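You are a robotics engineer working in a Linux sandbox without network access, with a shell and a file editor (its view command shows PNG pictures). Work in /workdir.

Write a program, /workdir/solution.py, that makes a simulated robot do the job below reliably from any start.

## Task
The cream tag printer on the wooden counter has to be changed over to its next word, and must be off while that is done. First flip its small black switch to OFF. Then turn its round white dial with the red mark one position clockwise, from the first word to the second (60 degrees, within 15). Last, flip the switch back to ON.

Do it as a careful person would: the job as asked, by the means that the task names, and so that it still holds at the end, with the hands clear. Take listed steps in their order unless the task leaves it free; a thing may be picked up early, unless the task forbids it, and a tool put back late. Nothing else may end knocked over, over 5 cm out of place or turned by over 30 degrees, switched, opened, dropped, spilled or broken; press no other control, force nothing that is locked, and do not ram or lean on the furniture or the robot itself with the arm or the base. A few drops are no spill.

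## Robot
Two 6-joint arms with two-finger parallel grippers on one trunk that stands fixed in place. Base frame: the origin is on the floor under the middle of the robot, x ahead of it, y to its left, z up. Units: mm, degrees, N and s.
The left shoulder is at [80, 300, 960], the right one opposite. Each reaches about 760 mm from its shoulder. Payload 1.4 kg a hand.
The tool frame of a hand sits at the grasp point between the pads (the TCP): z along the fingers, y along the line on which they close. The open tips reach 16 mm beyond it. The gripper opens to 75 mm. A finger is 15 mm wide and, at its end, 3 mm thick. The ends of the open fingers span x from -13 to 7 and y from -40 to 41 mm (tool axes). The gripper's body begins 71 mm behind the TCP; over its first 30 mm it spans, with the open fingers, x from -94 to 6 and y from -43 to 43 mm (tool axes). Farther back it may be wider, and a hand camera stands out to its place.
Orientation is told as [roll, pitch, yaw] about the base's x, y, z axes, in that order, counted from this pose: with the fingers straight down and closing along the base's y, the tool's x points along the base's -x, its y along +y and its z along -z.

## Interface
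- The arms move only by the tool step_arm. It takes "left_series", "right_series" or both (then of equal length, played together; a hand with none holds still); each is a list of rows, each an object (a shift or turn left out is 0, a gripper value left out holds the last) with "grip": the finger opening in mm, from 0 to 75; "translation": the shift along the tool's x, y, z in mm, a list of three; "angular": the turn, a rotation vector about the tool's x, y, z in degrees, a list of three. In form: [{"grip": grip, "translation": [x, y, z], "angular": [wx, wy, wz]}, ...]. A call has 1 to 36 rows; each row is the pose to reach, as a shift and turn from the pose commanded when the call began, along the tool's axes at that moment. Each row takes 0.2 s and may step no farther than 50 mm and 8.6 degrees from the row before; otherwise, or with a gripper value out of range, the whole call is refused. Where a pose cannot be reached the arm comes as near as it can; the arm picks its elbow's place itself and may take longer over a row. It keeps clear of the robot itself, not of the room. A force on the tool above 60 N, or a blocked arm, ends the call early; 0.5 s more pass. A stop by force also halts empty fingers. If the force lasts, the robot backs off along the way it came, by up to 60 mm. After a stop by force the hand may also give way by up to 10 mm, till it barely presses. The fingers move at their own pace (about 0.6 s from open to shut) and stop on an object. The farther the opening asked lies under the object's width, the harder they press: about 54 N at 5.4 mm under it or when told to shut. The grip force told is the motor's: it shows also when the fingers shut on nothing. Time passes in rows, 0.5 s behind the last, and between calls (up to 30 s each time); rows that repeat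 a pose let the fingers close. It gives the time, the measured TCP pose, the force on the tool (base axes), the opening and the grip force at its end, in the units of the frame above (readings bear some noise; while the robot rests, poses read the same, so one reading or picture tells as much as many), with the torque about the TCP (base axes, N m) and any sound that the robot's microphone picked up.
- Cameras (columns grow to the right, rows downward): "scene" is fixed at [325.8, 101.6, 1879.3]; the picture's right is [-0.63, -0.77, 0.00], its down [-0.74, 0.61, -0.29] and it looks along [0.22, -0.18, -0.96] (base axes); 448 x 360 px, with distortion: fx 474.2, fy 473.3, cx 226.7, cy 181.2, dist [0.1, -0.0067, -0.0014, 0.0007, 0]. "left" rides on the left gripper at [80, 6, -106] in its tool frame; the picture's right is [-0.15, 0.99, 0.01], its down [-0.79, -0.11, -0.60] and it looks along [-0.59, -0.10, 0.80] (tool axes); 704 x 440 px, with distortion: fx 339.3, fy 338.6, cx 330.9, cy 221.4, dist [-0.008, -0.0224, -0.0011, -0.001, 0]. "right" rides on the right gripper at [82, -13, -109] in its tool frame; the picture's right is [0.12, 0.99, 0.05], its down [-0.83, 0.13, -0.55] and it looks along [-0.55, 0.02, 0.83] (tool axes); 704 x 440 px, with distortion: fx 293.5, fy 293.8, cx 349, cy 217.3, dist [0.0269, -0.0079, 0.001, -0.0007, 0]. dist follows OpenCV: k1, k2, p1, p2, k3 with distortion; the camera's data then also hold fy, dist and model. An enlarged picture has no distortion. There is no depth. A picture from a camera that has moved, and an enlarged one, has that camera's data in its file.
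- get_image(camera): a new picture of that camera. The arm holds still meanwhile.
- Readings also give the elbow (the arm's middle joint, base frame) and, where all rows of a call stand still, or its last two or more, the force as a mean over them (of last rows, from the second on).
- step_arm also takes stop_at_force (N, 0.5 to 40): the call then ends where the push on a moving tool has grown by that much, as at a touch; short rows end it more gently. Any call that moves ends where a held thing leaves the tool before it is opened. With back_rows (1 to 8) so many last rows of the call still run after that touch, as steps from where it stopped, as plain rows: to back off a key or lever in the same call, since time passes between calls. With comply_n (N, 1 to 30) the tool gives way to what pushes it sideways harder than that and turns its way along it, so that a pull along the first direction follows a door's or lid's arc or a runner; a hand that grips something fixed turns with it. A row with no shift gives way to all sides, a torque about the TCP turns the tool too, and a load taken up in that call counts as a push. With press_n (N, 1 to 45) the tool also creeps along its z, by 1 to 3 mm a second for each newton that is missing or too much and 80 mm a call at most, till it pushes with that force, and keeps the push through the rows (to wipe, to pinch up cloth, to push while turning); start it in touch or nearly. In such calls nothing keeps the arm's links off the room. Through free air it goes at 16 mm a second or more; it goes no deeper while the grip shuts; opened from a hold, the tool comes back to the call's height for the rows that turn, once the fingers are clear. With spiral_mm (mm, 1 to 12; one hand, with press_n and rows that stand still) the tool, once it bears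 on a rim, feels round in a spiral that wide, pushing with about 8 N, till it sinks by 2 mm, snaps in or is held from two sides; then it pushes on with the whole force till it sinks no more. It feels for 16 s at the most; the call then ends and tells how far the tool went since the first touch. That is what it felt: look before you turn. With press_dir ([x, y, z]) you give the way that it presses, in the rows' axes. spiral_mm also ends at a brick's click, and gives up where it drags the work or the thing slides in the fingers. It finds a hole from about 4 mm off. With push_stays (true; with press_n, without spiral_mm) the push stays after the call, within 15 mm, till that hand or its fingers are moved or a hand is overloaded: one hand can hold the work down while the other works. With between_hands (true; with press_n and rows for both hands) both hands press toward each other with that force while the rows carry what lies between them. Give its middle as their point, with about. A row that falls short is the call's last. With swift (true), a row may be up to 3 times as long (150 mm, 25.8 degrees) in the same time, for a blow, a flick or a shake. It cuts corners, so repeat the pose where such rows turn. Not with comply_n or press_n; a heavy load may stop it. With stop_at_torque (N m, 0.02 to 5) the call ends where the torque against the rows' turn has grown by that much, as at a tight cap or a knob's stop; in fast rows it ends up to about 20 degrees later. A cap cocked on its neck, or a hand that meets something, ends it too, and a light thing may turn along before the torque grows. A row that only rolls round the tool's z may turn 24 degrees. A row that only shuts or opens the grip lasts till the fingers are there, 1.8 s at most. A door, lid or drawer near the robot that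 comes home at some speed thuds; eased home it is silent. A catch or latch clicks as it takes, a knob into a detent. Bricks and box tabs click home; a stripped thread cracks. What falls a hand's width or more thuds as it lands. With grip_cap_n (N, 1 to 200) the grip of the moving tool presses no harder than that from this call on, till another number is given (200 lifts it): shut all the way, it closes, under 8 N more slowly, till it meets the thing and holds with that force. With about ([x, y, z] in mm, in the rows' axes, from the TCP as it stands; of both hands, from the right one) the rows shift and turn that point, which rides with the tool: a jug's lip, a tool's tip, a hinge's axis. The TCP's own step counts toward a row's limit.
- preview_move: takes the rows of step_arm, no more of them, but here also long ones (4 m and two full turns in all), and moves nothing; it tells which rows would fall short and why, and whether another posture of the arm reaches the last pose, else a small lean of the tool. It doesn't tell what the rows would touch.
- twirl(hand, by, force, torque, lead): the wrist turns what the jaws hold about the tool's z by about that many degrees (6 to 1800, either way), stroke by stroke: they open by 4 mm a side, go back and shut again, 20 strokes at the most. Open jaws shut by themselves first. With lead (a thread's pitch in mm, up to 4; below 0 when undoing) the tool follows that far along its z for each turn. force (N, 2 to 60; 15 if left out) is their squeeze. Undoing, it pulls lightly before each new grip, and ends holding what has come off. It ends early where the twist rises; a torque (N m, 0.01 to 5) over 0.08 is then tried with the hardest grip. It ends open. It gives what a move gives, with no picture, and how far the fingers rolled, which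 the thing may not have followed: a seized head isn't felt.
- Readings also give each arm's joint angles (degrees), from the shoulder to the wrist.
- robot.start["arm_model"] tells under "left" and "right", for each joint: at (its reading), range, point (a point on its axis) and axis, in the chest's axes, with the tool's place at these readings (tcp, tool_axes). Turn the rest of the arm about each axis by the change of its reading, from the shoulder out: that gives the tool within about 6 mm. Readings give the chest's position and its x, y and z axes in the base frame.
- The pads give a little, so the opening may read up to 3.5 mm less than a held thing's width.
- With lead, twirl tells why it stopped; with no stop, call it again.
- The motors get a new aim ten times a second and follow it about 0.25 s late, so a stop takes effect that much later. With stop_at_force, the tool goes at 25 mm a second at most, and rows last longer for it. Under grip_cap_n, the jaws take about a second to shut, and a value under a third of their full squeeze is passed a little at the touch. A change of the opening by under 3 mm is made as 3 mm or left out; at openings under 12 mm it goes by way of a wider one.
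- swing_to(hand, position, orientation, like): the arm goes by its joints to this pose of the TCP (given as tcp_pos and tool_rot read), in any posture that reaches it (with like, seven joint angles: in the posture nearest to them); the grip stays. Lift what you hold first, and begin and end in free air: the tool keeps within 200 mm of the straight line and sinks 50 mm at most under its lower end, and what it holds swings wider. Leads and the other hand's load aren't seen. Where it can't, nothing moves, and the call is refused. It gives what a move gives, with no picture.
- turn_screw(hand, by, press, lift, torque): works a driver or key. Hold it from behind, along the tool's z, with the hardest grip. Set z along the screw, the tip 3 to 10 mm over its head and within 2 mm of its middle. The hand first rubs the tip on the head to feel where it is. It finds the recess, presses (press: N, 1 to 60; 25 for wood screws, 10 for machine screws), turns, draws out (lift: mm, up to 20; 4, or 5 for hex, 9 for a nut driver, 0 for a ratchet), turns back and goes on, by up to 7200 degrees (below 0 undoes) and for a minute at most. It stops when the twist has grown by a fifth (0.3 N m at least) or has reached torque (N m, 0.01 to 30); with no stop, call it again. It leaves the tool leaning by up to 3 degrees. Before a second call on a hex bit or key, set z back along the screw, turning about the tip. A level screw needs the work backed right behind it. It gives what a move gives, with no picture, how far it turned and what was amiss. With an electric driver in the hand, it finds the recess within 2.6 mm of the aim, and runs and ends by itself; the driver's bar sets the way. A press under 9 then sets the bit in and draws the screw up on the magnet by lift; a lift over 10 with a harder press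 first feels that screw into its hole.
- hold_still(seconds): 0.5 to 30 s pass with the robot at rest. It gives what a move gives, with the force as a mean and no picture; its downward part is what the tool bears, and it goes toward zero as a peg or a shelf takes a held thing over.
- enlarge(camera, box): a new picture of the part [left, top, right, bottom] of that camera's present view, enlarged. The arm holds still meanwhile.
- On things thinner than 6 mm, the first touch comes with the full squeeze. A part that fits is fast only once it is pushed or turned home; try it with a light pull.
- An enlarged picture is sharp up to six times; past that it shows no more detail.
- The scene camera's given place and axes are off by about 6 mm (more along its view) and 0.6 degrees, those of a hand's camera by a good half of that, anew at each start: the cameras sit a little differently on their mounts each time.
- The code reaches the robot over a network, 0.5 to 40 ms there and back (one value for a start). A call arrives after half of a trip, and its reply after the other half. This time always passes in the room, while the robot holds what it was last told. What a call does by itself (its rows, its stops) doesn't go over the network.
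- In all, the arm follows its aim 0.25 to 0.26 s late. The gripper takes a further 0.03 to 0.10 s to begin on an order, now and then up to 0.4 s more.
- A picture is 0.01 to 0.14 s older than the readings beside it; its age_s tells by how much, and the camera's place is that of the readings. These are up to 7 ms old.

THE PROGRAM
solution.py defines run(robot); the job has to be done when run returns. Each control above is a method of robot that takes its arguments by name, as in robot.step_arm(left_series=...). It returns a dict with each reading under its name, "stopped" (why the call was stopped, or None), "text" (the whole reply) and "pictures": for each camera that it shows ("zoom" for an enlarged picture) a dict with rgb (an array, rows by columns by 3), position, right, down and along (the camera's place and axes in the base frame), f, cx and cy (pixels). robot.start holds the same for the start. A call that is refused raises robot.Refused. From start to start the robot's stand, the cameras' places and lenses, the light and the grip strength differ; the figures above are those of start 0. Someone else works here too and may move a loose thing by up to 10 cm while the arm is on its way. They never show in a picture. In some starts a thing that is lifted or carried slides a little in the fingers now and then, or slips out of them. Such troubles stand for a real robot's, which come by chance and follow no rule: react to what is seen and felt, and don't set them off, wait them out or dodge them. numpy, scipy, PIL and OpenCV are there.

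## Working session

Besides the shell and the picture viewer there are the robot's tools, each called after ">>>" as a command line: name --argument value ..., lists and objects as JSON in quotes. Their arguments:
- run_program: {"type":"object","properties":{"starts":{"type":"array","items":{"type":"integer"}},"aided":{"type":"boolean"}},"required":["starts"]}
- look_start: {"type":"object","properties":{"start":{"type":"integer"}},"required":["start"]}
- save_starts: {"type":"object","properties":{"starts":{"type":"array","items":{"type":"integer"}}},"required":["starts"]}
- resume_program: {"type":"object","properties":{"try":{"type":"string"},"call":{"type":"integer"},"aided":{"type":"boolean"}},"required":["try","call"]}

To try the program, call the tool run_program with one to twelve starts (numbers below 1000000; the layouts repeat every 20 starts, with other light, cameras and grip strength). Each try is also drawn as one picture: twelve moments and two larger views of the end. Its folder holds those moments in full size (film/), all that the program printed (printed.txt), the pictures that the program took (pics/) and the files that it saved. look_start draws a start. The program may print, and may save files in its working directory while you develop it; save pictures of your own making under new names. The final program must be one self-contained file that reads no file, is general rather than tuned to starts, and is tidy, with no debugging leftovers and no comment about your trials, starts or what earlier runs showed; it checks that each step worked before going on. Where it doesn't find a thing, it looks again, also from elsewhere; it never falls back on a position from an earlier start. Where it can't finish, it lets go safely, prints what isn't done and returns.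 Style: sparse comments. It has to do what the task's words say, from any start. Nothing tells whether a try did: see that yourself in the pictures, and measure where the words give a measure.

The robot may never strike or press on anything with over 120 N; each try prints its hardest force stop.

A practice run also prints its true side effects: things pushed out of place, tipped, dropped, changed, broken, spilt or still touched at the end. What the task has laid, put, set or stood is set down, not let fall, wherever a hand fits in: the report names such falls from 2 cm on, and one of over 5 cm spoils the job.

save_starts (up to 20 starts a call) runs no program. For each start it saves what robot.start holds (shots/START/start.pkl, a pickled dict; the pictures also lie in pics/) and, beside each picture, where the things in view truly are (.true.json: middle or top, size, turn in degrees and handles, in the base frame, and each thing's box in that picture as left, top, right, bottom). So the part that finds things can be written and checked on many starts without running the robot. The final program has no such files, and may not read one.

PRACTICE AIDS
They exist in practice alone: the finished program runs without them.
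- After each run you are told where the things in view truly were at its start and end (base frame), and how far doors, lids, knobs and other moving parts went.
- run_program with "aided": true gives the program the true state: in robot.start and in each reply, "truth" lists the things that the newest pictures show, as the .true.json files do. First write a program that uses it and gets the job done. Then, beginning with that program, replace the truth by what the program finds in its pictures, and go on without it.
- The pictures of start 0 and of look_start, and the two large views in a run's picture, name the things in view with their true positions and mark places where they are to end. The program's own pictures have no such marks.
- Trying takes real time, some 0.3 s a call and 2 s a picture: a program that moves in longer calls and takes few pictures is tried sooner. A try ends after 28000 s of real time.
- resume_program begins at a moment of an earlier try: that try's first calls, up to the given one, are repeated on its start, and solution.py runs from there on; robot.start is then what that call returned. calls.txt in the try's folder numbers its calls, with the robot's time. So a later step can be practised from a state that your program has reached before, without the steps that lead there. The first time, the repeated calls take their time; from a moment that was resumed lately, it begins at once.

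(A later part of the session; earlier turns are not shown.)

```bash
cd /workdir && cut -c1-210 runs/011_start104/trace.txt
```

```text
calib left 0.9925401773438263 [ 1.8  2.6 -2. ]
calib right 0.9996284032833934 [-2.1  2.4 -6.1]
scene [702.1 -28.5 974.6] 0.84
  1.9 r cmd [  -1.    -0.8 -120. ] at [ 398.2 -300.  1004.1] lag [1.  0.3 0.2] 0.2 F [-7.9, -0.2, -3.4] Mx 0.01 dip  w 75.0 j6 -0.3 
  6.2 r cmd [-60.1 -30.8 -39.3] at [ 459.8 -331.4 1046.1] lag [-0.6  1.7 -1.8] 0.2 F [-0.3, -1.3, 3.5] Mx 0.0 dip  w 75.0 j6 89.8 
  8.6 r cmd [-237.2  -36.9  -73.3] at [ 31.9 140.7 145.5] lag [-2.  -5.5 -1.5] 0.8 F [-4.7, -3.1, 2.5] Mx 0.09 dip -0.6 w 75.0 j6 90.1 
      LOOK 0.91 at [ 17.8 120.1 146.3] jump [-14.2 -20.6   0.8] [-2.5 -3.   3.7] lever 25 0.8 word True 0.59 dial None
 11.2 r cmd [ 61.4 -40.3 -57.2] at [77.3 74.6 92.2] lag [ 1.2 -0.4 -2.6] 0.7 F [-3.9, -0.1, 2.7] Mx -0.06 dip 1.1 w 50.0 j6 92.2 
      LOOK 0.92 at [73.4 74.6 92. ] jump [-3.9  0.  -0.2] [-0.7 -0.2 -0.9] lever 20 0.79 word True 0.5 dial None
 12.2 r cmd [  6.7   4.6 -20.8] at [81.1 82.1 70.2] lag [-0.  -2.3 -1.9] 0.4 F [-4.1, 0.2, 2.2] Mx -0.01 dip -0.5 w 50.0 j6 92.1 
 13.2 r cmd [ -1.2  -2.7 -14.2] at [78.9 83.9 56.5] lag [ 0.9 -6.  -2.6] 0.9 F [-4.6, 0.9, 2.4] Mx 0.03 dip -0.7 w 50.0 j6 91.7 
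 14.1 r cmd [  1.1  -4.4 -12.4] at [79.2 78.9 44. ] lag [ 1.7 -4.9 -2.6] 0.8 F [-2.1, 0.9, -0.6] Mx 0.09 dip 0.1 w 50.0 j6 91.5 
      LOOK 0.93 at [78.7 79.5 43.7] jump [-0.5  0.6 -0.4] [-0.1  0.  -0.5] lever 25 0.78 word True 0.48 dial None
 14.9 r cmd [ 1.3  0.1 -7.7] at [80.9 80.6 35.2] lag [ 0.8 -5.5 -1.8] 0.8 F [-4.8, 0.1, 3.5] Mx 0.06 dip -0.1 w 50.0 j6 91.0 
      LOOK 0.94 at [81.  80.3 35. ] jump [ 0.1 -0.3 -0.2] [-0.2  0.   0. ] lever 25 0.76 word True 0.48 dial None
 15.9 r cmd [-0.9 -0.8 -8.6] at [79.9 81.1 26.3] lag [ 1.  -6.6 -1.8] 0.8 F [-5.8, -0.7, 2.8] Mx 0.04 dip -0.0 w 50.0 j6 91.0 
 16.9 r cmd [ 0.2 -1.6 -9.6] at [80.1 80.5 17.3] lag [ 0.9 -7.1 -2.4] 0.8 F [-5.2, -1.0, 1.7] Mx 0.02 dip -0.0 w 50.0 j6 91.0 
 18.1 r cmd [ -0.   -1.  -10.2] at [79.2 79.2  6.9] lag [ 1.7 -6.2 -2.3] 0.9 F [-6.6, -1.4, 2.9] Mx 0.01 dip -0.1 w 50.0 j6 91.0 
      LOOK 0.83 at [78.4 78.4  7.7] jump [-0.8 -0.8  0.8] [0.4 0.  0.1] lever 25 0.84 word True 0.51 dial None
 18.9 r cmd [-2.   6.4  5. ] at [77.  76.9  9.6] lag [1.4 1.4 1.1] 0.2 F [5.1, 1.1, -1.8] Mx 0.04 dip -0.4 w 50.0 j6 91.0 
 20.5 r cmd [ 0.  0. -0.] at [78.3 80.9 10.1] lag [ 0.  -2.4  0.5] 0.6 F [-0.6, -0.1, 1.1] Mx 0.04 dip -1.0 w 7.8 j6 91.2 
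 21.8 r cmd [ 1.1 -3.4  1.1] at [77.5 79.5 10.9] lag [ 1.  -2.6 -0.1] 0.7 F [-2.9, -1.4, 4.0] Mx 0.11 dip -7.0 w 7.8 j6 89.5 
 22.5 r cmd [-1.1  2.7  3. ] at [77.3 80.  10.5] lag [ 0.2 -0.5  3.4] 0.2 F [4.9, 0.1, -0.1] Mx -0.01 dip -7.0 w 7.8 j6 89.6 
 23.9 r cmd [-0. -0.  0.] at [77.6 75.3 12.2] lag [0.  4.  1.9] 0.8 F [1.8, 0.9, -0.1] Mx 0.0 dip -6.2 w 43.8 j6 89.5  heard: click ('heard', 'click')
 25.4 r cmd [-0.3 15.6 54.8] at [77.4 81.8 68.4] lag [0.2 8.2 1.7] 0.7 F [4.2, 0.2, -4.5] Mx 0.01 dip -5.5 w 43.8 j6 89.3 
      LOOK 0.92 at [78.5 80.9 70.5] jump [ 1.1 -1.   2. ] [-0.3 -1.5 -0. ] lever -30 0.81 word False 0.97 dial None
 27.2 r cmd [-1.1 40.9 55. ] at [ 79.3 124.9 128.3] lag [-0.9  1.   1.7] 0.3 F [4.7, 0.2, -3.7] Mx 0.03 dip -5.3 w 43.8 j6 89.0 
 29.1 r cmd [170.1  56.1  56.5] at [244.8 155.  207.2] lag [ 2.6 -3.1  1.9] 0.5 F [3.9, -0.4, -2.1] Mx 0.01 dip 3.2 w 74.8 j6 90.1 
scene [708.1 -30.6 967.9] 0.83
 31.0 l cmd [   1.5   -0.2 -120. ] at [ 392.5  300.9 1004.8] lag [1.3 0.6 6.8] 0.4 F [-4.3, 0.8, -4.0] Mx -0.02 dip  w 75.0 j6 -0.3 
 35.2 l cmd [-59.5  30.  -40.8] at [ 453.8  331.2 1054.3] lag [ 0.   0.3 -2.7] 0.7 F [-0.3, 0.8, -0.8] Mx 0.11 dip  w 75.0 j6 89.5 
 38.5 l cmd [397.6  36.2 -35.8] at [-13.8 138.8 153.3] lag [ 3.8 -3.7 -0.4] 0.5 F [-3.8, 2.3, 0.7] Mx 0.02 dip -2.2 w 75.0 j6 101.7 
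      LOOK 0.89 at [-27.6 139.5 177.5] jump [-13.8   0.7  24.2] [ 2.9 -3.  -2.4] lever -30 0.86 word False 0.95 dial 0.4
 41.0 l cmd [-30.5 -34.3 -75.8] at [-51.9 106.1 102. ] lag [ 0.7 -4.8 -2.1] 0.8 F [-5.3, 2.2, 2.7] Mx 0.0 dip -2.1 w 75.0 j6 105.8 
      LOOK 0.85 at [-47.8 105.7 103.5] jump [ 4.1 -0.4  1.5] [ 0.1  0.5 -0.2] lever None 0 word False 0.97 dial 1.0
 42.2 l cmd [ -7.2   1.2 -23.4] at [-54.9 105.6  79.4] lag [ 0.6 -5.3 -1.5] 1.0 F [-4.9, 3.8, 1.9] Mx -0.01 dip -2.0 w 75.0 j6 106.1 
 43.1 l cmd [ -0.1   0.4 -14.3] at [-54.3 106.2  65.4] lag [-0.1 -6.5 -1.9] 0.6 F [-6.2, 2.5, 1.1] Mx -0.02 dip -1.4 w 75.0 j6 106.4 
 44.1 l cmd [ -0.8  -0.4 -12.5] at [-53.9 104.9  53.7] lag [-1.2 -6.5 -2.7] 0.5 F [-9.1, 5.0, 2.9] Mx -0.03 dip -1.6 w 75.0 j6 106.4 
      LOOK 0.85 at [-53.4 104.2  53.7] jump [ 0.5 -0.7 -0.1] [ 0.3 -0.2 -0.2] lever None 0 word False 0.97 dial 0.8
 44.9 l cmd [-1.5  1.4 -8.6] at [-55.3 105.3  44.3] lag [-0.8 -6.7 -1.9] 0.7 F [-7.0, 3.2, 2.6] Mx -0.05 dip -2.1 w 75.0 j6 106.1 
      LOOK 0.87 at [-54.5 105.3  44.4] jump [0.8 0.1 0.1] [ 0.  -0.1 -0. ] lever None 0 word False 0.98 dial 0.6
 45.9 l cmd [-0.5  0.3 -9. ] at [-54.6 105.3  35.5] lag [-1.1 -7.  -2.1] 0.8 F [-11.2, 5.3, 3.7] Mx -0.07 dip -1.9 w 75.0 j6 106.1 
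 46.9 l cmd [-0.4  0.5 -9.8] at [-55.2 105.2  25.1] lag [-1.  -7.1 -1.5] 0.9 F [-6.2, 2.6, 1.6] Mx 0.0 dip -2.0 w 75.0 j6 106.4 
 47.8 l cmd [ 0.2  0.5 -9.1] at [-55.7 104.8  16.5] lag [-0.3 -6.9 -2. ] 0.8 F [-8.0, 3.1, 2.3] Mx -0.01 dip -1.6 w 75.0 j6 106.4 
      LOOK 0.9 at [-55.1 104.5  17. ] jump [ 0.6 -0.3  0.6] [-0.1 -0.2 -0.1] lever None 0 word None 0.0 dial 0.3
 51.0 l cmd [ 0. -0.  0.] at [-54.8 105.4  17.1] lag [-0.5 -7.8 -2. ] 1.0 F [-5.8, 1.9, 0.9] Mx 0.0 dip -1.7 w 30.4 j6 106.5 
 54.0 l cmd [ 0.4 -4.   3.9] at [-55.3 105.6  13.7] lag [ 0.4 -8.4  1.5] 1.7 F [-5.2, 3.9, 0.4] Mx -0.04 dip 5.6 w 30.4 j6 50.2 
 54.7 l cmd [-0.1  8.2  2.3] at [-55.3 106.4  14.1] lag [ 0.1 -0.7  2.8] 0.8 F [10.5, -5.5, -0.1] Mx 0.13 dip 4.9 w 30.4 j6 50.3 
 56.2 l cmd [ 0.  0. -0.] at [-55.5 104.1  14.4] lag [0.3 1.5 2.4] 0.4 F [5.3, -3.3, 0.0] Mx -0.02 dip 5.3 w 66.2 j6 50.2 
 57.8 l cmd [ 0.2 11.3 47.6] at [-56.1 108.6  61.6] lag [ 0.4 10.3  1.9] 1.1 F [6.1, -3.0, 0.1] Mx 0.06 dip 6.3 w 66.2 j6 50.2 
      LOOK 0.83 at [-54.6 108.   64.6] jump [ 1.5 -0.7  2.9] [-0.8  0.5 -0.2] lever -30 0.86 word False 0.97 dial 58.2
 59.8 l cmd [ 1.3 32.6 73.2] at [-54.3 148.9 135.9] lag [-0.2  4.   2.9] 0.4 F [5.4, -2.1, -0.5] Mx -0.02 dip 7.1 w 66.2 j6 50.7 
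 63.0 l cmd [-233.4 -214.   211.3] at [-398.7  189.3  299. ] lag [1.6 1.4 1.8] 0.7 F [1.0, 0.3, -0.3] Mx 0.1 dip -2.5 w 75.0 j6 89.5 
scene [707.5 -29.4 975.4] 0.85
 65.8 r cmd [-236.5  -35.2  -78.5] at [ 32.2 140.2 145.6] lag [-2.3 -5.  -1.6] 0.9 F [-3.9, -3.2, 1.9] Mx 0.07 dip -0.6 w 74.8 j6 90.3 
      LOOK 0.91 at [ 15.6 120.6 146.8] jump [-16.6 -19.6   1.2] [-2.6 -3.6  3.7] lever -25 0.81 word False 0.91 dial None
 68.4 r cmd [ 63.5 -39.8 -58.6] at [76.9 74.7 91.9] lag [ 1.3  0.  -2.4] 0.9 F [-2.9, 0.5, 2.3] Mx -0.03 dip 1.0 w 49.8 j6 91.5 
      LOOK 0.92 at [73.4 74.5 92. ] jump [-3.5 -0.2  0.1] [-0.7 -0.3 -0.9] lever -25 0.79 word False 0.96 dial None
 69.5 r cmd [  6.7   4.8 -20.7] at [80.5 81.7 70.4] lag [ 0.8 -1.5 -1.9] 0.4 F [-5.2, -0.7, 3.1] Mx -0.05 dip -0.5 w 49.8 j6 91.9 
 70.4 r cmd [ -0.5  -2.4 -14.4] at [79.  84.  56.5] lag [ 1.7 -5.3 -2.6] 0.8 F [-3.7, -0.4, 2.2] Mx 0.03 dip -0.6 w 49.8 j6 92.0 
 71.3 r cmd [  1.   -4.5 -12.4] at [79.8 80.3 43.5] lag [ 1.9 -5.6 -2.1] 1.0 F [-4.2, 0.0, 2.4] Mx 0.03 dip -0.0 w 49.8 j6 91.9 
      LOOK 0.92 at [79.1 80.8 42.7] jump [-0.7  0.5 -0.8] [-0.1  0.1 -0.4] lever -30 0.78 word False 0.97 dial None
 72.3 r cmd [ 0.9 -1.2 -6.7] at [80.2 81.4 36.6] lag [ 1.7 -7.1 -2.7] 0.7 F [-6.7, 0.1, 4.2] Mx -0.02 dip 0.3 w 49.8 j6 91.1 
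      LOOK 0.93 at [79.3 81.  36.9] jump [-0.9 -0.4  0.3] [-0.1 -0.  -0. ] lever -30 0.78 word False 0.97 dial None
 73.6 r cmd [  0.7  -1.6 -10.4] at [79.9 78.9 26.3] lag [ 1.8 -5.9 -2.7] 0.7 F [-4.6, -0.4, 1.7] Mx 0.04 dip -0.1 w 49.8 j6 91.0 
 74.7 r cmd [ 0.1  0.6 -9.7] at [80.6 78.7 16.3] lag [ 1.3 -4.6 -2.3] 0.6 F [-0.4, -0.4, -1.5] Mx 0.04 dip -0.0 w 49.8 j6 91.1 
 75.7 r cmd [-0.6  0.8 -9.3] at [79.7 82.7  7.7] lag [ 1.6 -7.2 -3. ] 0.9 F [-3.8, -0.4, 2.1] Mx -0.04 dip -0.2 w 49.8 j6 91.1 
      LOOK 0.86 at [80.  81.9  7.8] jump [ 0.2 -0.8  0.1] [0.2 0.3 0.2] lever -25 0.81 word False 0.98 dial None
 76.5 r cmd [-1.9  7.4  5.6] at [79.2 80.3  9.7] lag [0.8 1.6 1.1] 0.1 F [3.7, 0.2, -2.0] Mx -0.02 dip -0.4 w 49.8 j6 91.1 
 78.0 r cmd [-0.  0.  0.] at [79.6 81.1 10.8] lag [ 0.4  0.9 -0. ] 0.2 F [-1.6, 0.1, -0.4] Mx 0.18 dip -0.6 w 7.6 j6 91.3 
 79.7 r cmd [-2.1  4.5 -4.8] at [81.7 84.6  9.6] lag [-1.7 -0.   0.4] 1.1 F [-1.8, 0.9, -3.7] Mx -0.06 dip 11.2 w 7.6 j6 94.7 
 80.4 r cmd [1.6 0.2 2.6] at [80.6 84.8 10.1] lag [ 1.1 -0.2  2.5] 0.1 F [9.0, 2.5, -2.4] Mx -0.03 dip 11.1 w 7.8 j6 94.7 
 81.7 r cmd [-0. -0. -0.] at [80.9 85.4 10.5] lag [ 0.6 -0.7  2.1] 0.4 F [3.4, 0.4, -0.6] Mx 0.01 dip 10.8 w 43.8 j6 94.7  heard: click ('heard', 'click')
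 83.3 r cmd [-1.1 19.8 56.2] at [81.6 91.5 68.6] lag [-0.5  8.6  1.8] 1.2 F [5.8, 1.6, -1.6] Mx -0.08 dip 11.9 w 43.8 j6 94.9 
      LOOK 0.87 at [83.1 90.3 71.4] jump [ 1.5 -1.1  2.8] [ 0.4 -0.8  0.3] lever 25 0.78 word True 0.38 dial None
 85.1 r cmd [-0.8 40.2 54.2] at [ 82.8 133.3 128.2] lag [0.2 2.1 1.7] 0.4 F [7.0, 0.7, -1.6] Mx -0.03 dip 11.3 w 43.8 j6 95.2 
 87.0 r cmd [170.3  21.1  76.9] at [247.2 147.1 214.1] lag [-0.1  3.9  1.1] 0.7 F [4.4, 1.1, -0.4] Mx 0.06 dip 3.9 w 74.8 j6 90.0 
```

View /workdir/runs/011_start104/film.png

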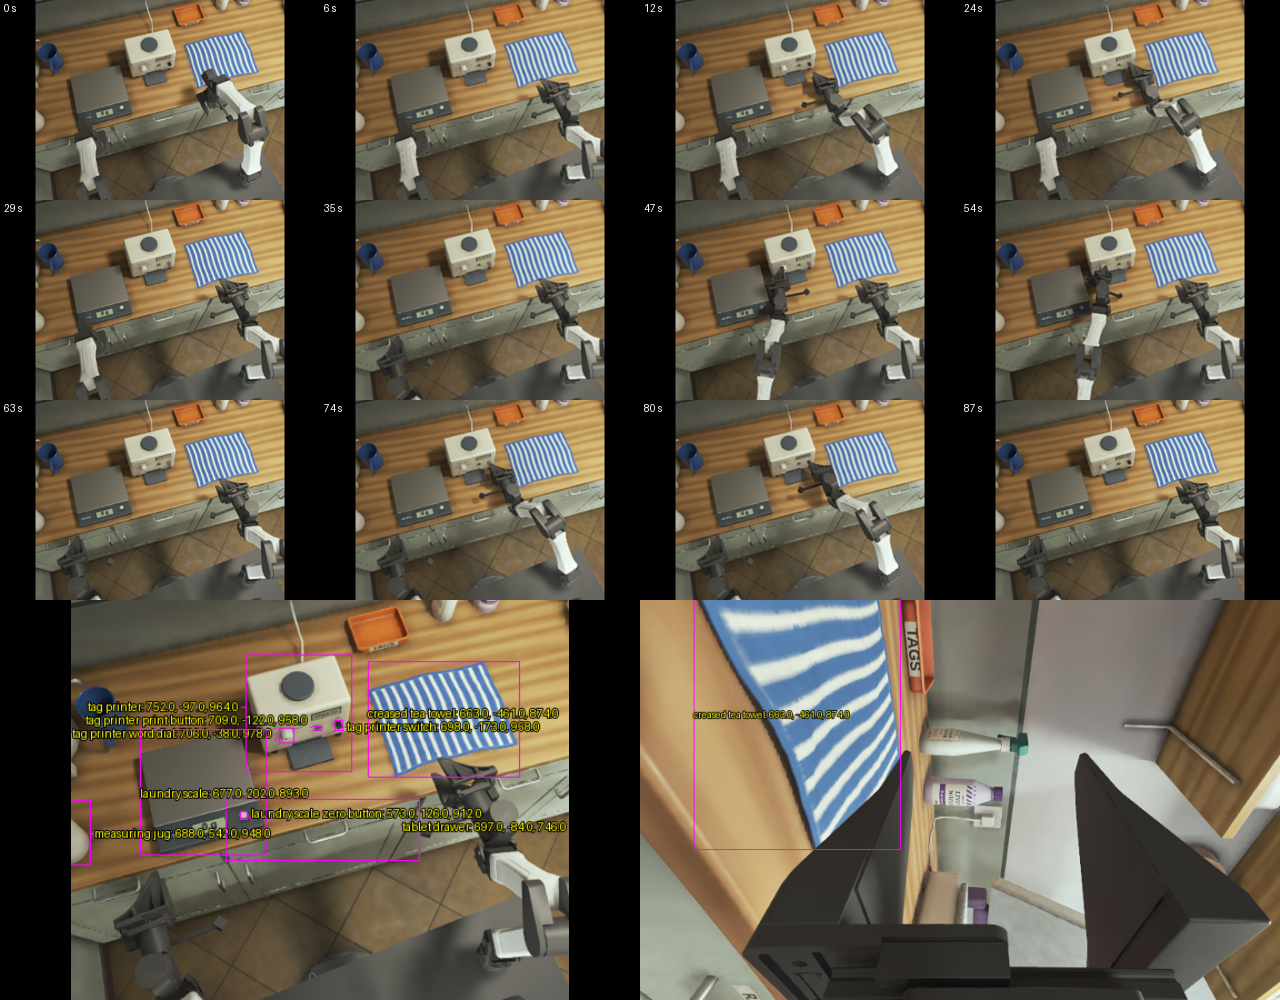

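```bash
cd /workdir/dev && export OMP_NUM_THREADS=1 && cat t_cal_all.py t_scene_all.py data.py && nproc && (time python t_cal_all.py | tail -15) && (time python t_scene_all.py | tail -65)
```

```text
import data,pickle,time,sys,glob,numpy as np
import main
from main import *
cal=[]
main.LOG=lambda *a: cal.append(a)
class R: pass
t0=time.time()
for i in sorted(int(d.split('/')[-1]) for d in glob.glob('../shots/*')):
    s=pickle.load(open(f'../shots/{i}/start.pkl','rb'))
    r=R();r.start=s;hs=[Hand(r,'left'),Hand(r,'right')]
    for c in cal[-2:]:
        if c[2]<0.93 or abs(c[3]).max()>8: print(i,c)
print(np.std([c[3] for c in cal],axis=0),np.mean([c[3] for c in cal],axis=0),time.time()-t0)
import data,pickle,time,sys,glob,numpy as np
import main
from main import *
cal=[]
main.LOG=lambda *a: cal.append(a)
class R: pass
for i in sorted(int(d.split('/')[-1]) for d in glob.glob('../shots/*')):
    s=pickle.load(open(f'../shots/{i}/start.pkl','rb'))
    v=View(s['pictures']['scene']);T=data.truth(i)
    fits=sorted([v.refine(PRINTER_FROM_ABOVE,g,1,(6,5,4,3,2,2)) for g in v.candidates(PRINTER_FROM_ABOVE)[:12]],key=lambda f:-f[0])
    best=fits[0][1];P=upright(v.camera@best)
    err=lambda a: carry(v.camera@a,MIDDLE)-carry(T,MIDDLE)
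    false=[s_ for s_,a in fits if np.linalg.norm(err(a))>45]
    r=R();r.start=s;cal.clear();hs=[Hand(r,'left'),Hand(r,'right')]
    print(i,'share %.2f'%fits[0][0],'err',err(best),'yaw %.1f'%spin_of(P@np.linalg.inv(T))[2],'false %.2f'%max(false,default=0),'bright %d'%v.grey.mean(),'cal',[(round(c[2],2),c[3]) for c in cal], carry(T,MIDDLE))
import pickle,cv2,numpy as np,json
from scipy.spatial.transform import Rotation as Rot
np.set_printoptions(suppress=True, precision=1, linewidth=200)
def pose(R,p):
    T=np.eye(4);T[:3,:3]=R;T[:3,3]=p;return T
def true_pose(things):
    T={o['name']:o for o in things}
    sw=np.array(T['tag printer switch']['pivot']); di=np.array(T['tag printer word dial']['pivot'])
    u=di-sw; yaw=np.arctan2(-u[0],u[1])
    B=Rot.from_euler('z',yaw).as_matrix()@np.array([[0,0,-1],[-1,0,0],[0,1,0]])
    return pose(B,(di-B@[-55,105,0]+sw-B@[80,80,0])/2)
def truth(i):
    return true_pose(json.load(open(f'/workdir/shots/{i}/pics/000_scene.true.json'))['things'])
def cam(p):
    return pose(Rot.from_matrix(np.array([p['right'],p['down'],p['along']]).T).as_matrix(),p['position'])
def pics():
    out=[]
    for i,d in [(0,'003'),(1,'004'),(2,'004'),(3,'004'),(4,'004')]:
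        for t,s,r in pickle.load(open(f'/workdir/runs/{d}_start{i}/log.pkl','rb')):
            if t=='start': continue
            out.append((i,t,s,list(r['pictures'].values())[0],r.get('arm')))
    return out
1
112 ('calib', 'left', np.float64(0.9995737423140233), array([-0.8, -0.9, -9.9]))
112 ('calib', 'right', np.float64(0.9118907358244441), array([-0.7, -0.8,  2. ]))
114 ('calib', 'left', np.float64(0.9995731893626199), array([ -2.3,  -1.3, -13.1]))
122 ('calib', 'left', np.float64(0.9992169157724616), array([-0.7,  1.6,  8.6]))
139 ('calib', 'right', np.float64(0.9996997147269406), array([ -2.2,   0. , -11. ]))
[2.1 2.  4.4] [-0.8  0.4 -0.7] 5.668839693069458
0 share 0.75 err [ 8.3 -2.6  6. ] yaw 1.7 false 0.36 bright 78 cal [(np.float64(1.0), array([ 0.6, -3.2, -0.2])), (np.float64(1.0), array([ 0.2, -1.1,  5.1]))] [726.5  11.5 971. ]
1 share 0.80 err [ -5.4 -13.   -1.6] yaw 1.8 false 0.36 bright 76 cal [(np.float64(1.0), array([ 1.9,  2.3, -3.2])), (np.float64(1.0), array([-0.5, -0.6, -1. ]))] [757.6  -6.  964. ]
2 share 0.86 err [  2.1 -16.   -4.6] yaw -0.6 false 0.27 bright 93 cal [(np.float64(1.0), array([ 3.3, -0. , -2.2])), (np.float64(1.0), array([ 1.9, -0.5,  5.1]))] [719.9 -11.6 968. ]
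3 share 0.87 err [  0.8   3.  -17.8] yaw -0.6 false 0.48 bright 86 cal [(np.float64(1.0), array([ 0.3, -1.8,  2.8])), (np.float64(1.0), array([ 1.5,  3.3, -2.9]))] [704.8   9.  974. ]
4 share 0.84 err [ 4.3  1.2 -2.8] yaw -1.2 false 0.30 bright 91 cal [(np.float64(1.0), array([-1.2,  2.8, -1.2])), (np.float64(1.0), array([-0.6,  2. , -4.2]))] [706.1 -92.  963. ]
5 share 0.87 err [11.9  5.6 -9.6] yaw -1.4 false 0.33 bright 106 cal [(np.float64(1.0), array([-4.3,  1.7,  6.9])), (np.float64(1.0), array([-1.3,  2. ,  3.7]))] [704.9  18.  966. ]
6 share 0.86 err [7.8 1.8 6.5] yaw 0.6 false 0.33 bright 95 cal [(np.float64(1.0), array([-2.8, -0.1, -1.7])), (np.float64(1.0), array([-1.2, -1.5, -2.7]))] [712.7  65.4 971. ]
7 share 0.85 err [ -7.5   5.  -20.9] yaw 1.8 false 0.00 bright 95 cal [(np.float64(1.0), array([ 1.5, -2.3,  2.7])), (np.float64(1.0), array([-2.4,  0.6,  0.4]))] [719.3  20.  968. ]
8 share 0.85 err [-1.2  1.3  4.2] yaw 0.7 false 0.31 bright 90 cal [(np.float64(0.99), array([-1.2,  3.2, -3.2])), (np.float64(1.0), array([-1.3, -1.2,  4.1]))] [729.   9. 972.]
9 share 0.91 err [  7.    2.8 -13.3] yaw -0.9 false 0.45 bright 79 cal [(np.float64(1.0), array([-0.3,  3.2, -6.9])), (np.float64(1.0), array([0.6, 0.4, 0.2]))] [707.  48. 977.]
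10 share 0.80 err [23.8  1.8  2.6] yaw -2.7 false 0.00 bright 86 cal [(np.float64(1.0), array([ 5.4, -0.7,  3.2])), (np.float64(0.96), array([ 0.2,  1.8, -4.4]))] [673.1  49.  962. ]
11 share 0.96 err [-1.9  4.4 -3.8] yaw 0.8 false 0.00 bright 85 cal [(np.float64(0.98), array([-0.9,  1.5, -1. ])), (np.float64(0.97), array([-2.4,  2.1,  2.2]))] [710.7  86.9 965. ]
12 share 0.82 err [11.4  0.   6.1] yaw 0.3 false 0.42 bright 114 cal [(np.float64(1.0), array([ 0.3,  1.7, -7.4])), (np.float64(1.0), array([-1.8,  2.3,  5.9]))] [699.8 -34.  979. ]
13 share 0.87 err [16.7  2.4 -6.1] yaw -1.5 false 0.27 bright 93 cal [(np.float64(1.0), array([-0.6, -1.3,  2.7])), (np.float64(0.97), array([ 0.7, -3.3,  6.6]))] [715.3  78.  974. ]
14 share 0.82 err [14.1 -8.   0.6] yaw 0.6 false 0.48 bright 88 cal [(np.float64(1.0), array([2.3, 1. , 0.9])), (np.float64(1.0), array([-1.2,  2.6,  0.3]))] [700.6 -82.  965. ]
15 share 0.83 err [ 0.9 -1.8  3.9] yaw -2.2 false 0.00 bright 88 cal [(np.float64(1.0), array([-0.6, -3.5,  3.3])), (np.float64(1.0), array([-1.8, -1.6, -3.2]))] [687.1  42.5 969. ]
16 share 0.79 err [  0.6 -11.6  -2.5] yaw 0.1 false 0.43 bright 109 cal [(np.float64(1.0), array([ 4.2, -0. ,  4.9])), (np.float64(0.97), array([0.3, 3.2, 4.7]))] [704.7  92.4 963. ]
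17 share 0.92 err [0.8 9.6 5.8] yaw -0.1 false 0.39 bright 100 cal [(np.float64(1.0), array([-5.7, -4.3,  0.5])), (np.float64(1.0), array([-0.2,  0.8, -5.5]))] [705.  -8. 979.]
18 share 0.85 err [ -0.2 -10.2 -18.6] yaw -1.7 false 0.41 bright 105 cal [(np.float64(1.0), array([ 5.6,  0.1, -5.8])), (np.float64(1.0), array([ 0.8, -1.6, -0.9]))] [721.3  75.  977. ]
19 share 0.80 err [  1.3 -16.3  -0.2] yaw 0.4 false 0.42 bright 92 cal [(np.float64(0.99), array([ 2.5, -1. , -4.8])), (np.float64(1.0), array([ 0.8, -1.9,  1.7]))] [711.  -73.5 973. ]
100 share 0.86 err [ 2.1 -5.7  0.6] yaw 1.8 false 0.29 bright 110 cal [(np.float64(1.0), array([ 3.4,  0.1, -4. ])), (np.float64(1.0), array([-3. ,  2.6, -3. ]))] [726.5  11.5 971. ]
101 share 0.88 err [  2.5  -9.  -10.5] yaw 0.5 false 0.30 bright 106 cal [(np.float64(1.0), array([ 0.5, -1.7, -0.4])), (np.float64(1.0), array([-0.3, -2.1, -7.8]))] [757.6  -6.  964. ]
102 share 0.85 err [ 10.6  -4.7 -10.2] yaw -0.9 false 0.36 bright 91 cal [(np.float64(1.0), array([-4. ,  0.4, -2.3])), (np.float64(1.0), array([-3.4, -2.9, -6.2]))] [719.9 -11.6 968. ]
103 share 0.92 err [-0.8 16.4 -0.5] yaw 0.1 false 0.00 bright 96 cal [(np.float64(1.0), array([-0.5,  1.1, -3.3])), (np.float64(1.0), array([-0.2,  0.7,  6. ]))] [704.8   9.  974. ]
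104 share 0.85 err [-10.8   9.   -3.4] yaw -2.0 false 0.47 bright 105 cal [(np.float64(0.99), array([ 1.8,  2.6, -2. ])), (np.float64(1.0), array([-2.1,  2.4, -6.1]))] [706.1 -92.  963. ]
105 share 0.87 err [-0.1 -1.9 -3.6] yaw -1.1 false 0.28 bright 106 cal [(np.float64(1.0), array([ 0.6,  2.9, -2.5])), (np.float64(1.0), array([-3.4, -0.7, -1.3]))] [704.9  18.  966. ]
106 share 0.89 err [ 4.7  6.6 -4.2] yaw 0.3 false 0.00 bright 85 cal [(np.float64(1.0), array([-2.2,  1. , -1.1])), (np.float64(1.0), array([-1.9,  0.9, -2. ]))] [712.7  65.4 971. ]
107 share 0.82 err [ 9.7 -3.   1.8] yaw -2.4 false 0.22 bright 103 cal [(np.float64(0.99), array([-2.5,  3.4, -3.1])), (np.float64(1.0), array([-2. , -0.5, -6.7]))] [719.3  20.  968. ]
108 share 0.86 err [-1.2  5.  -7.6] yaw 0.9 false 0.00 bright 83 cal [(np.float64(1.0), array([ 0.9, -2.3, -1.3])), (np.float64(1.0), array([ 0.2, -0.4,  5. ]))] [729.   9. 972.]
109 share 0.89 err [  2.5  -8.  -10.9] yaw -1.0 false 0.48 bright 98 cal [(np.float64(1.0), array([-4.3,  1.7,  3.2])), (np.float64(1.0), array([-3.9,  3. , -0.2]))] [707.  48. 977.]
110 share 0.83 err [  1.1  -5.  -20.4] yaw -2.2 false 0.00 bright 91 cal [(np.float64(1.0), array([-0.6,  1.9, -2.2])), (np.float64(1.0), array([-1.5, -1.2, -1.4]))] [673.1  49.  962. ]
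111 share 0.87 err [ 6.9  3.4 -1.4] yaw 0.8 false 0.00 bright 99 cal [(np.float64(0.99), array([-2.8, -2.6,  3. ])), (np.float64(0.97), array([-1.9,  3.7, -0.9]))] [710.7  86.9 965. ]
112 share 0.89 err [-3.3  5.9  4.2] yaw 0.7 false 0.47 bright 95 cal [(np.float64(1.0), array([-0.8, -0.9, -9.9])), (np.float64(0.91), array([-0.7, -0.8,  2. ]))] [699.8 -34.  979. ]
113 share 0.83 err [ 12.5   1.9 -13.2] yaw -1.8 false 0.39 bright 98 cal [(np.float64(0.98), array([-2. , -0.1,  2.3])), (np.float64(0.97), array([-2.2, -0. , -6.3]))] [715.3  78.  974. ]
114 share 0.78 err [-6.9 -4.6 -5.5] yaw 0.7 false 0.00 bright 98 cal [(np.float64(1.0), array([ -2.3,  -1.3, -13.1])), (np.float64(1.0), array([-1.1, -0.1, -7. ]))] [700.6 -82.  965. ]
115 share 0.83 err [-0.3 -6.6 -9.6] yaw 1.8 false 0.39 bright 103 cal [(np.float64(1.0), array([ 1.4,  1.6, -2.9])), (np.float64(1.0), array([-1.8,  0.1, -4.5]))] [687.1  42.5 969. ]
116 share 0.88 err [-11.4 -13.6  -8.9] yaw 1.0 false 0.32 bright 106 cal [(np.float64(0.98), array([-2.3,  0.7,  5.5])), (np.float64(0.99), array([-2.7,  2.9, -3.9]))] [704.7  92.4 963. ]
117 share 0.86 err [ -0.9  -2.  -25.2] yaw 0.1 false 0.42 bright 92 cal [(np.float64(0.98), array([ 0.9, -0.8, -1.5])), (np.float64(1.0), array([-1.4, -0.9, -5.5]))] [705.  -8. 979.]
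118 share 0.84 err [ -4.   -6.9 -14.5] yaw -1.6 false 0.31 bright 87 cal [(np.float64(1.0), array([-1.3,  2.3,  2.7])), (np.float64(0.98), array([-1.5,  3.3, -0.4]))] [721.3  75.  977. ]
119 share 0.76 err [-6.9 -5.5  2.1] yaw 1.2 false 0.43 bright 99 cal [(np.float64(1.0), array([-1.9, -2.3, -5.1])), (np.float64(1.0), array([-1.3,  0.4, -5.5]))] [711.  -73.5 973. ]
120 share 0.80 err [ 4.9 -1.4 -2.7] yaw 1.4 false 0.35 bright 82 cal [(np.float64(1.0), array([0.7, 1.9, 7.5])), (np.float64(1.0), array([-3. ,  0.4,  3.4]))] [726.5  11.5 971. ]
121 share 0.91 err [19.3 -2.1 -3.7] yaw 1.7 false 0.00 bright 110 cal [(np.float64(1.0), array([-2.3,  3.6, -0.8])), (np.float64(1.0), array([-4.8,  0.9, -1.2]))] [757.6  -6.  964. ]
122 share 0.86 err [6.7 9.9 8.4] yaw -0.2 false 0.00 bright 85 cal [(np.float64(1.0), array([-0.7,  1.6,  8.6])), (np.float64(0.98), array([-0.6,  2. ,  6.3]))] [719.9 -11.6 968. ]
123 share 0.88 err [-2.7 -2.7 -3.8] yaw -0.3 false 0.00 bright 94 cal [(np.float64(1.0), array([-0.9,  3.1, -2.9])), (np.float64(1.0), array([-4.9,  3.4,  1.9]))] [704.8   9.  974. ]
124 share 0.80 err [ 2.3 -0.3 -6.6] yaw -1.4 false 0.35 bright 101 cal [(np.float64(0.99), array([3.5, 1.8, 6.7])), (np.float64(1.0), array([ 1.7,  0.3, -5.9]))] [706.1 -92.  963. ]
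125 share 0.84 err [ 13.9 -12.1  -3.1] yaw -2.1 false 0.43 bright 96 cal [(np.float64(1.0), array([ 0.1,  0.9, -5.9])), (np.float64(1.0), array([-5.9, -1.1, -6.4]))] [704.9  18.  966. ]
126 share 0.87 err [-0.1  9.8 -4.9] yaw 0.8 false 0.41 bright 107 cal [(np.float64(1.0), array([2. , 1.6, 1.9])), (np.float64(1.0), array([ 0.9, -4.2,  2.4]))] [712.7  65.4 971. ]
127 share 0.85 err [ 10.4 -11.9 -18.5] yaw -2.7 false 0.35 bright 89 cal [(np.float64(1.0), array([-0.4,  0.4, -3.8])), (np.float64(1.0), array([-3. ,  0.3, -4.9]))] [719.3  20.  968. ]
128 share 0.90 err [-2.3 -3.8 11.8] yaw 0.7 false 0.34 bright 94 cal [(np.float64(1.0), array([-0.9, -2.1, -0.8])), (np.float64(0.98), array([0.8, 0.6, 1.3]))] [729.   9. 972.]
129 share 0.91 err [ -5.6   8.9 -14.7] yaw -0.4 false 0.28 bright 99 cal [(np.float64(1.0), array([ 2.4,  3.1, -2.9])), (np.float64(1.0), array([-0.9,  1. ,  4.6]))] [707.  48. 977.]
130 share 0.83 err [ -0.5 -10.9 -12. ] yaw -2.2 false 0.30 bright 85 cal [(np.float64(1.0), array([-1.4, -0.4,  4.3])), (np.float64(1.0), array([-2.4, -2.4, -5.6]))] [673.1  49.  962. ]
131 share 0.84 err [5.2 0.2 2. ] yaw 1.0 false 0.28 bright 88 cal [(np.float64(0.99), array([-1.8, -0.6, -4. ])), (np.float64(0.98), array([-3.4,  0.9, -1. ]))] [710.7  86.9 965. ]
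132 share 0.81 err [ 0.3  6.4 -4.1] yaw 0.5 false 0.28 bright 84 cal [(np.float64(1.0), array([ 3.8, -1.7,  2.1])), (np.float64(1.0), array([-2.5, -0.3,  6.5]))] [699.8 -34.  979. ]
133 share 0.85 err [ 5.6  6.1 -5.1] yaw -1.3 false 0.00 bright 88 cal [(np.float64(0.94), array([-1.5,  4.3, -0.5])), (np.float64(1.0), array([-2.3,  3.5,  1.8]))] [715.3  78.  974. ]
134 share 0.83 err [ 4.9 -5.1 13.4] yaw 1.4 false 0.39 bright 74 cal [(np.float64(0.99), array([-1.8,  0. , -6.6])), (np.float64(1.0), array([-2.6,  3.4, -2.3]))] [700.6 -82.  965. ]
135 share 0.74 err [0.9 6.1 6.7] yaw 1.7 false 0.28 bright 95 cal [(np.float64(0.99), array([ 0.4, -1.5, -1.4])), (np.float64(1.0), array([-2.4,  2.8,  5.6]))] [687.1  42.5 969. ]
136 share 0.87 err [  2.6   7.3 -15.4] yaw 1.1 false 0.43 bright 84 cal [(np.float64(0.97), array([ 0.5, -0.7, -4.8])), (np.float64(0.99), array([-0.3, -3.7,  7.6]))] [704.7  92.4 963. ]
137 share 0.98 err [ 3.3  2.5 -7. ] yaw -0.6 false 0.34 bright 96 cal [(np.float64(0.97), array([-1.7,  4.1, -2.9])), (np.float64(1.0), array([-1.5,  0.2,  7.2]))] [705.  -8. 979.]
138 share 0.87 err [-2.8 -7.9 -2.2] yaw -1.8 false 0.35 bright 105 cal [(np.float64(1.0), array([-0.5, -1. , -1.5])), (np.float64(0.99), array([ 0.6,  0.9, -2.4]))] [721.3  75.  977. ]
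139 share 0.87 err [-3.9 -3.  -2.1] yaw 0.7 false 0.31 bright 86 cal [(np.float64(0.98), array([-0.9, -0.3,  0.6])), (np.float64(1.0), array([ -2.2,   0. , -11. ]))] [711.  -73.5 973. ]
real	0m6.438s
user	0m5.337s
sys	0m0.667s

real	0m50.214s
user	0m44.932s
sys	0m0.701s
```

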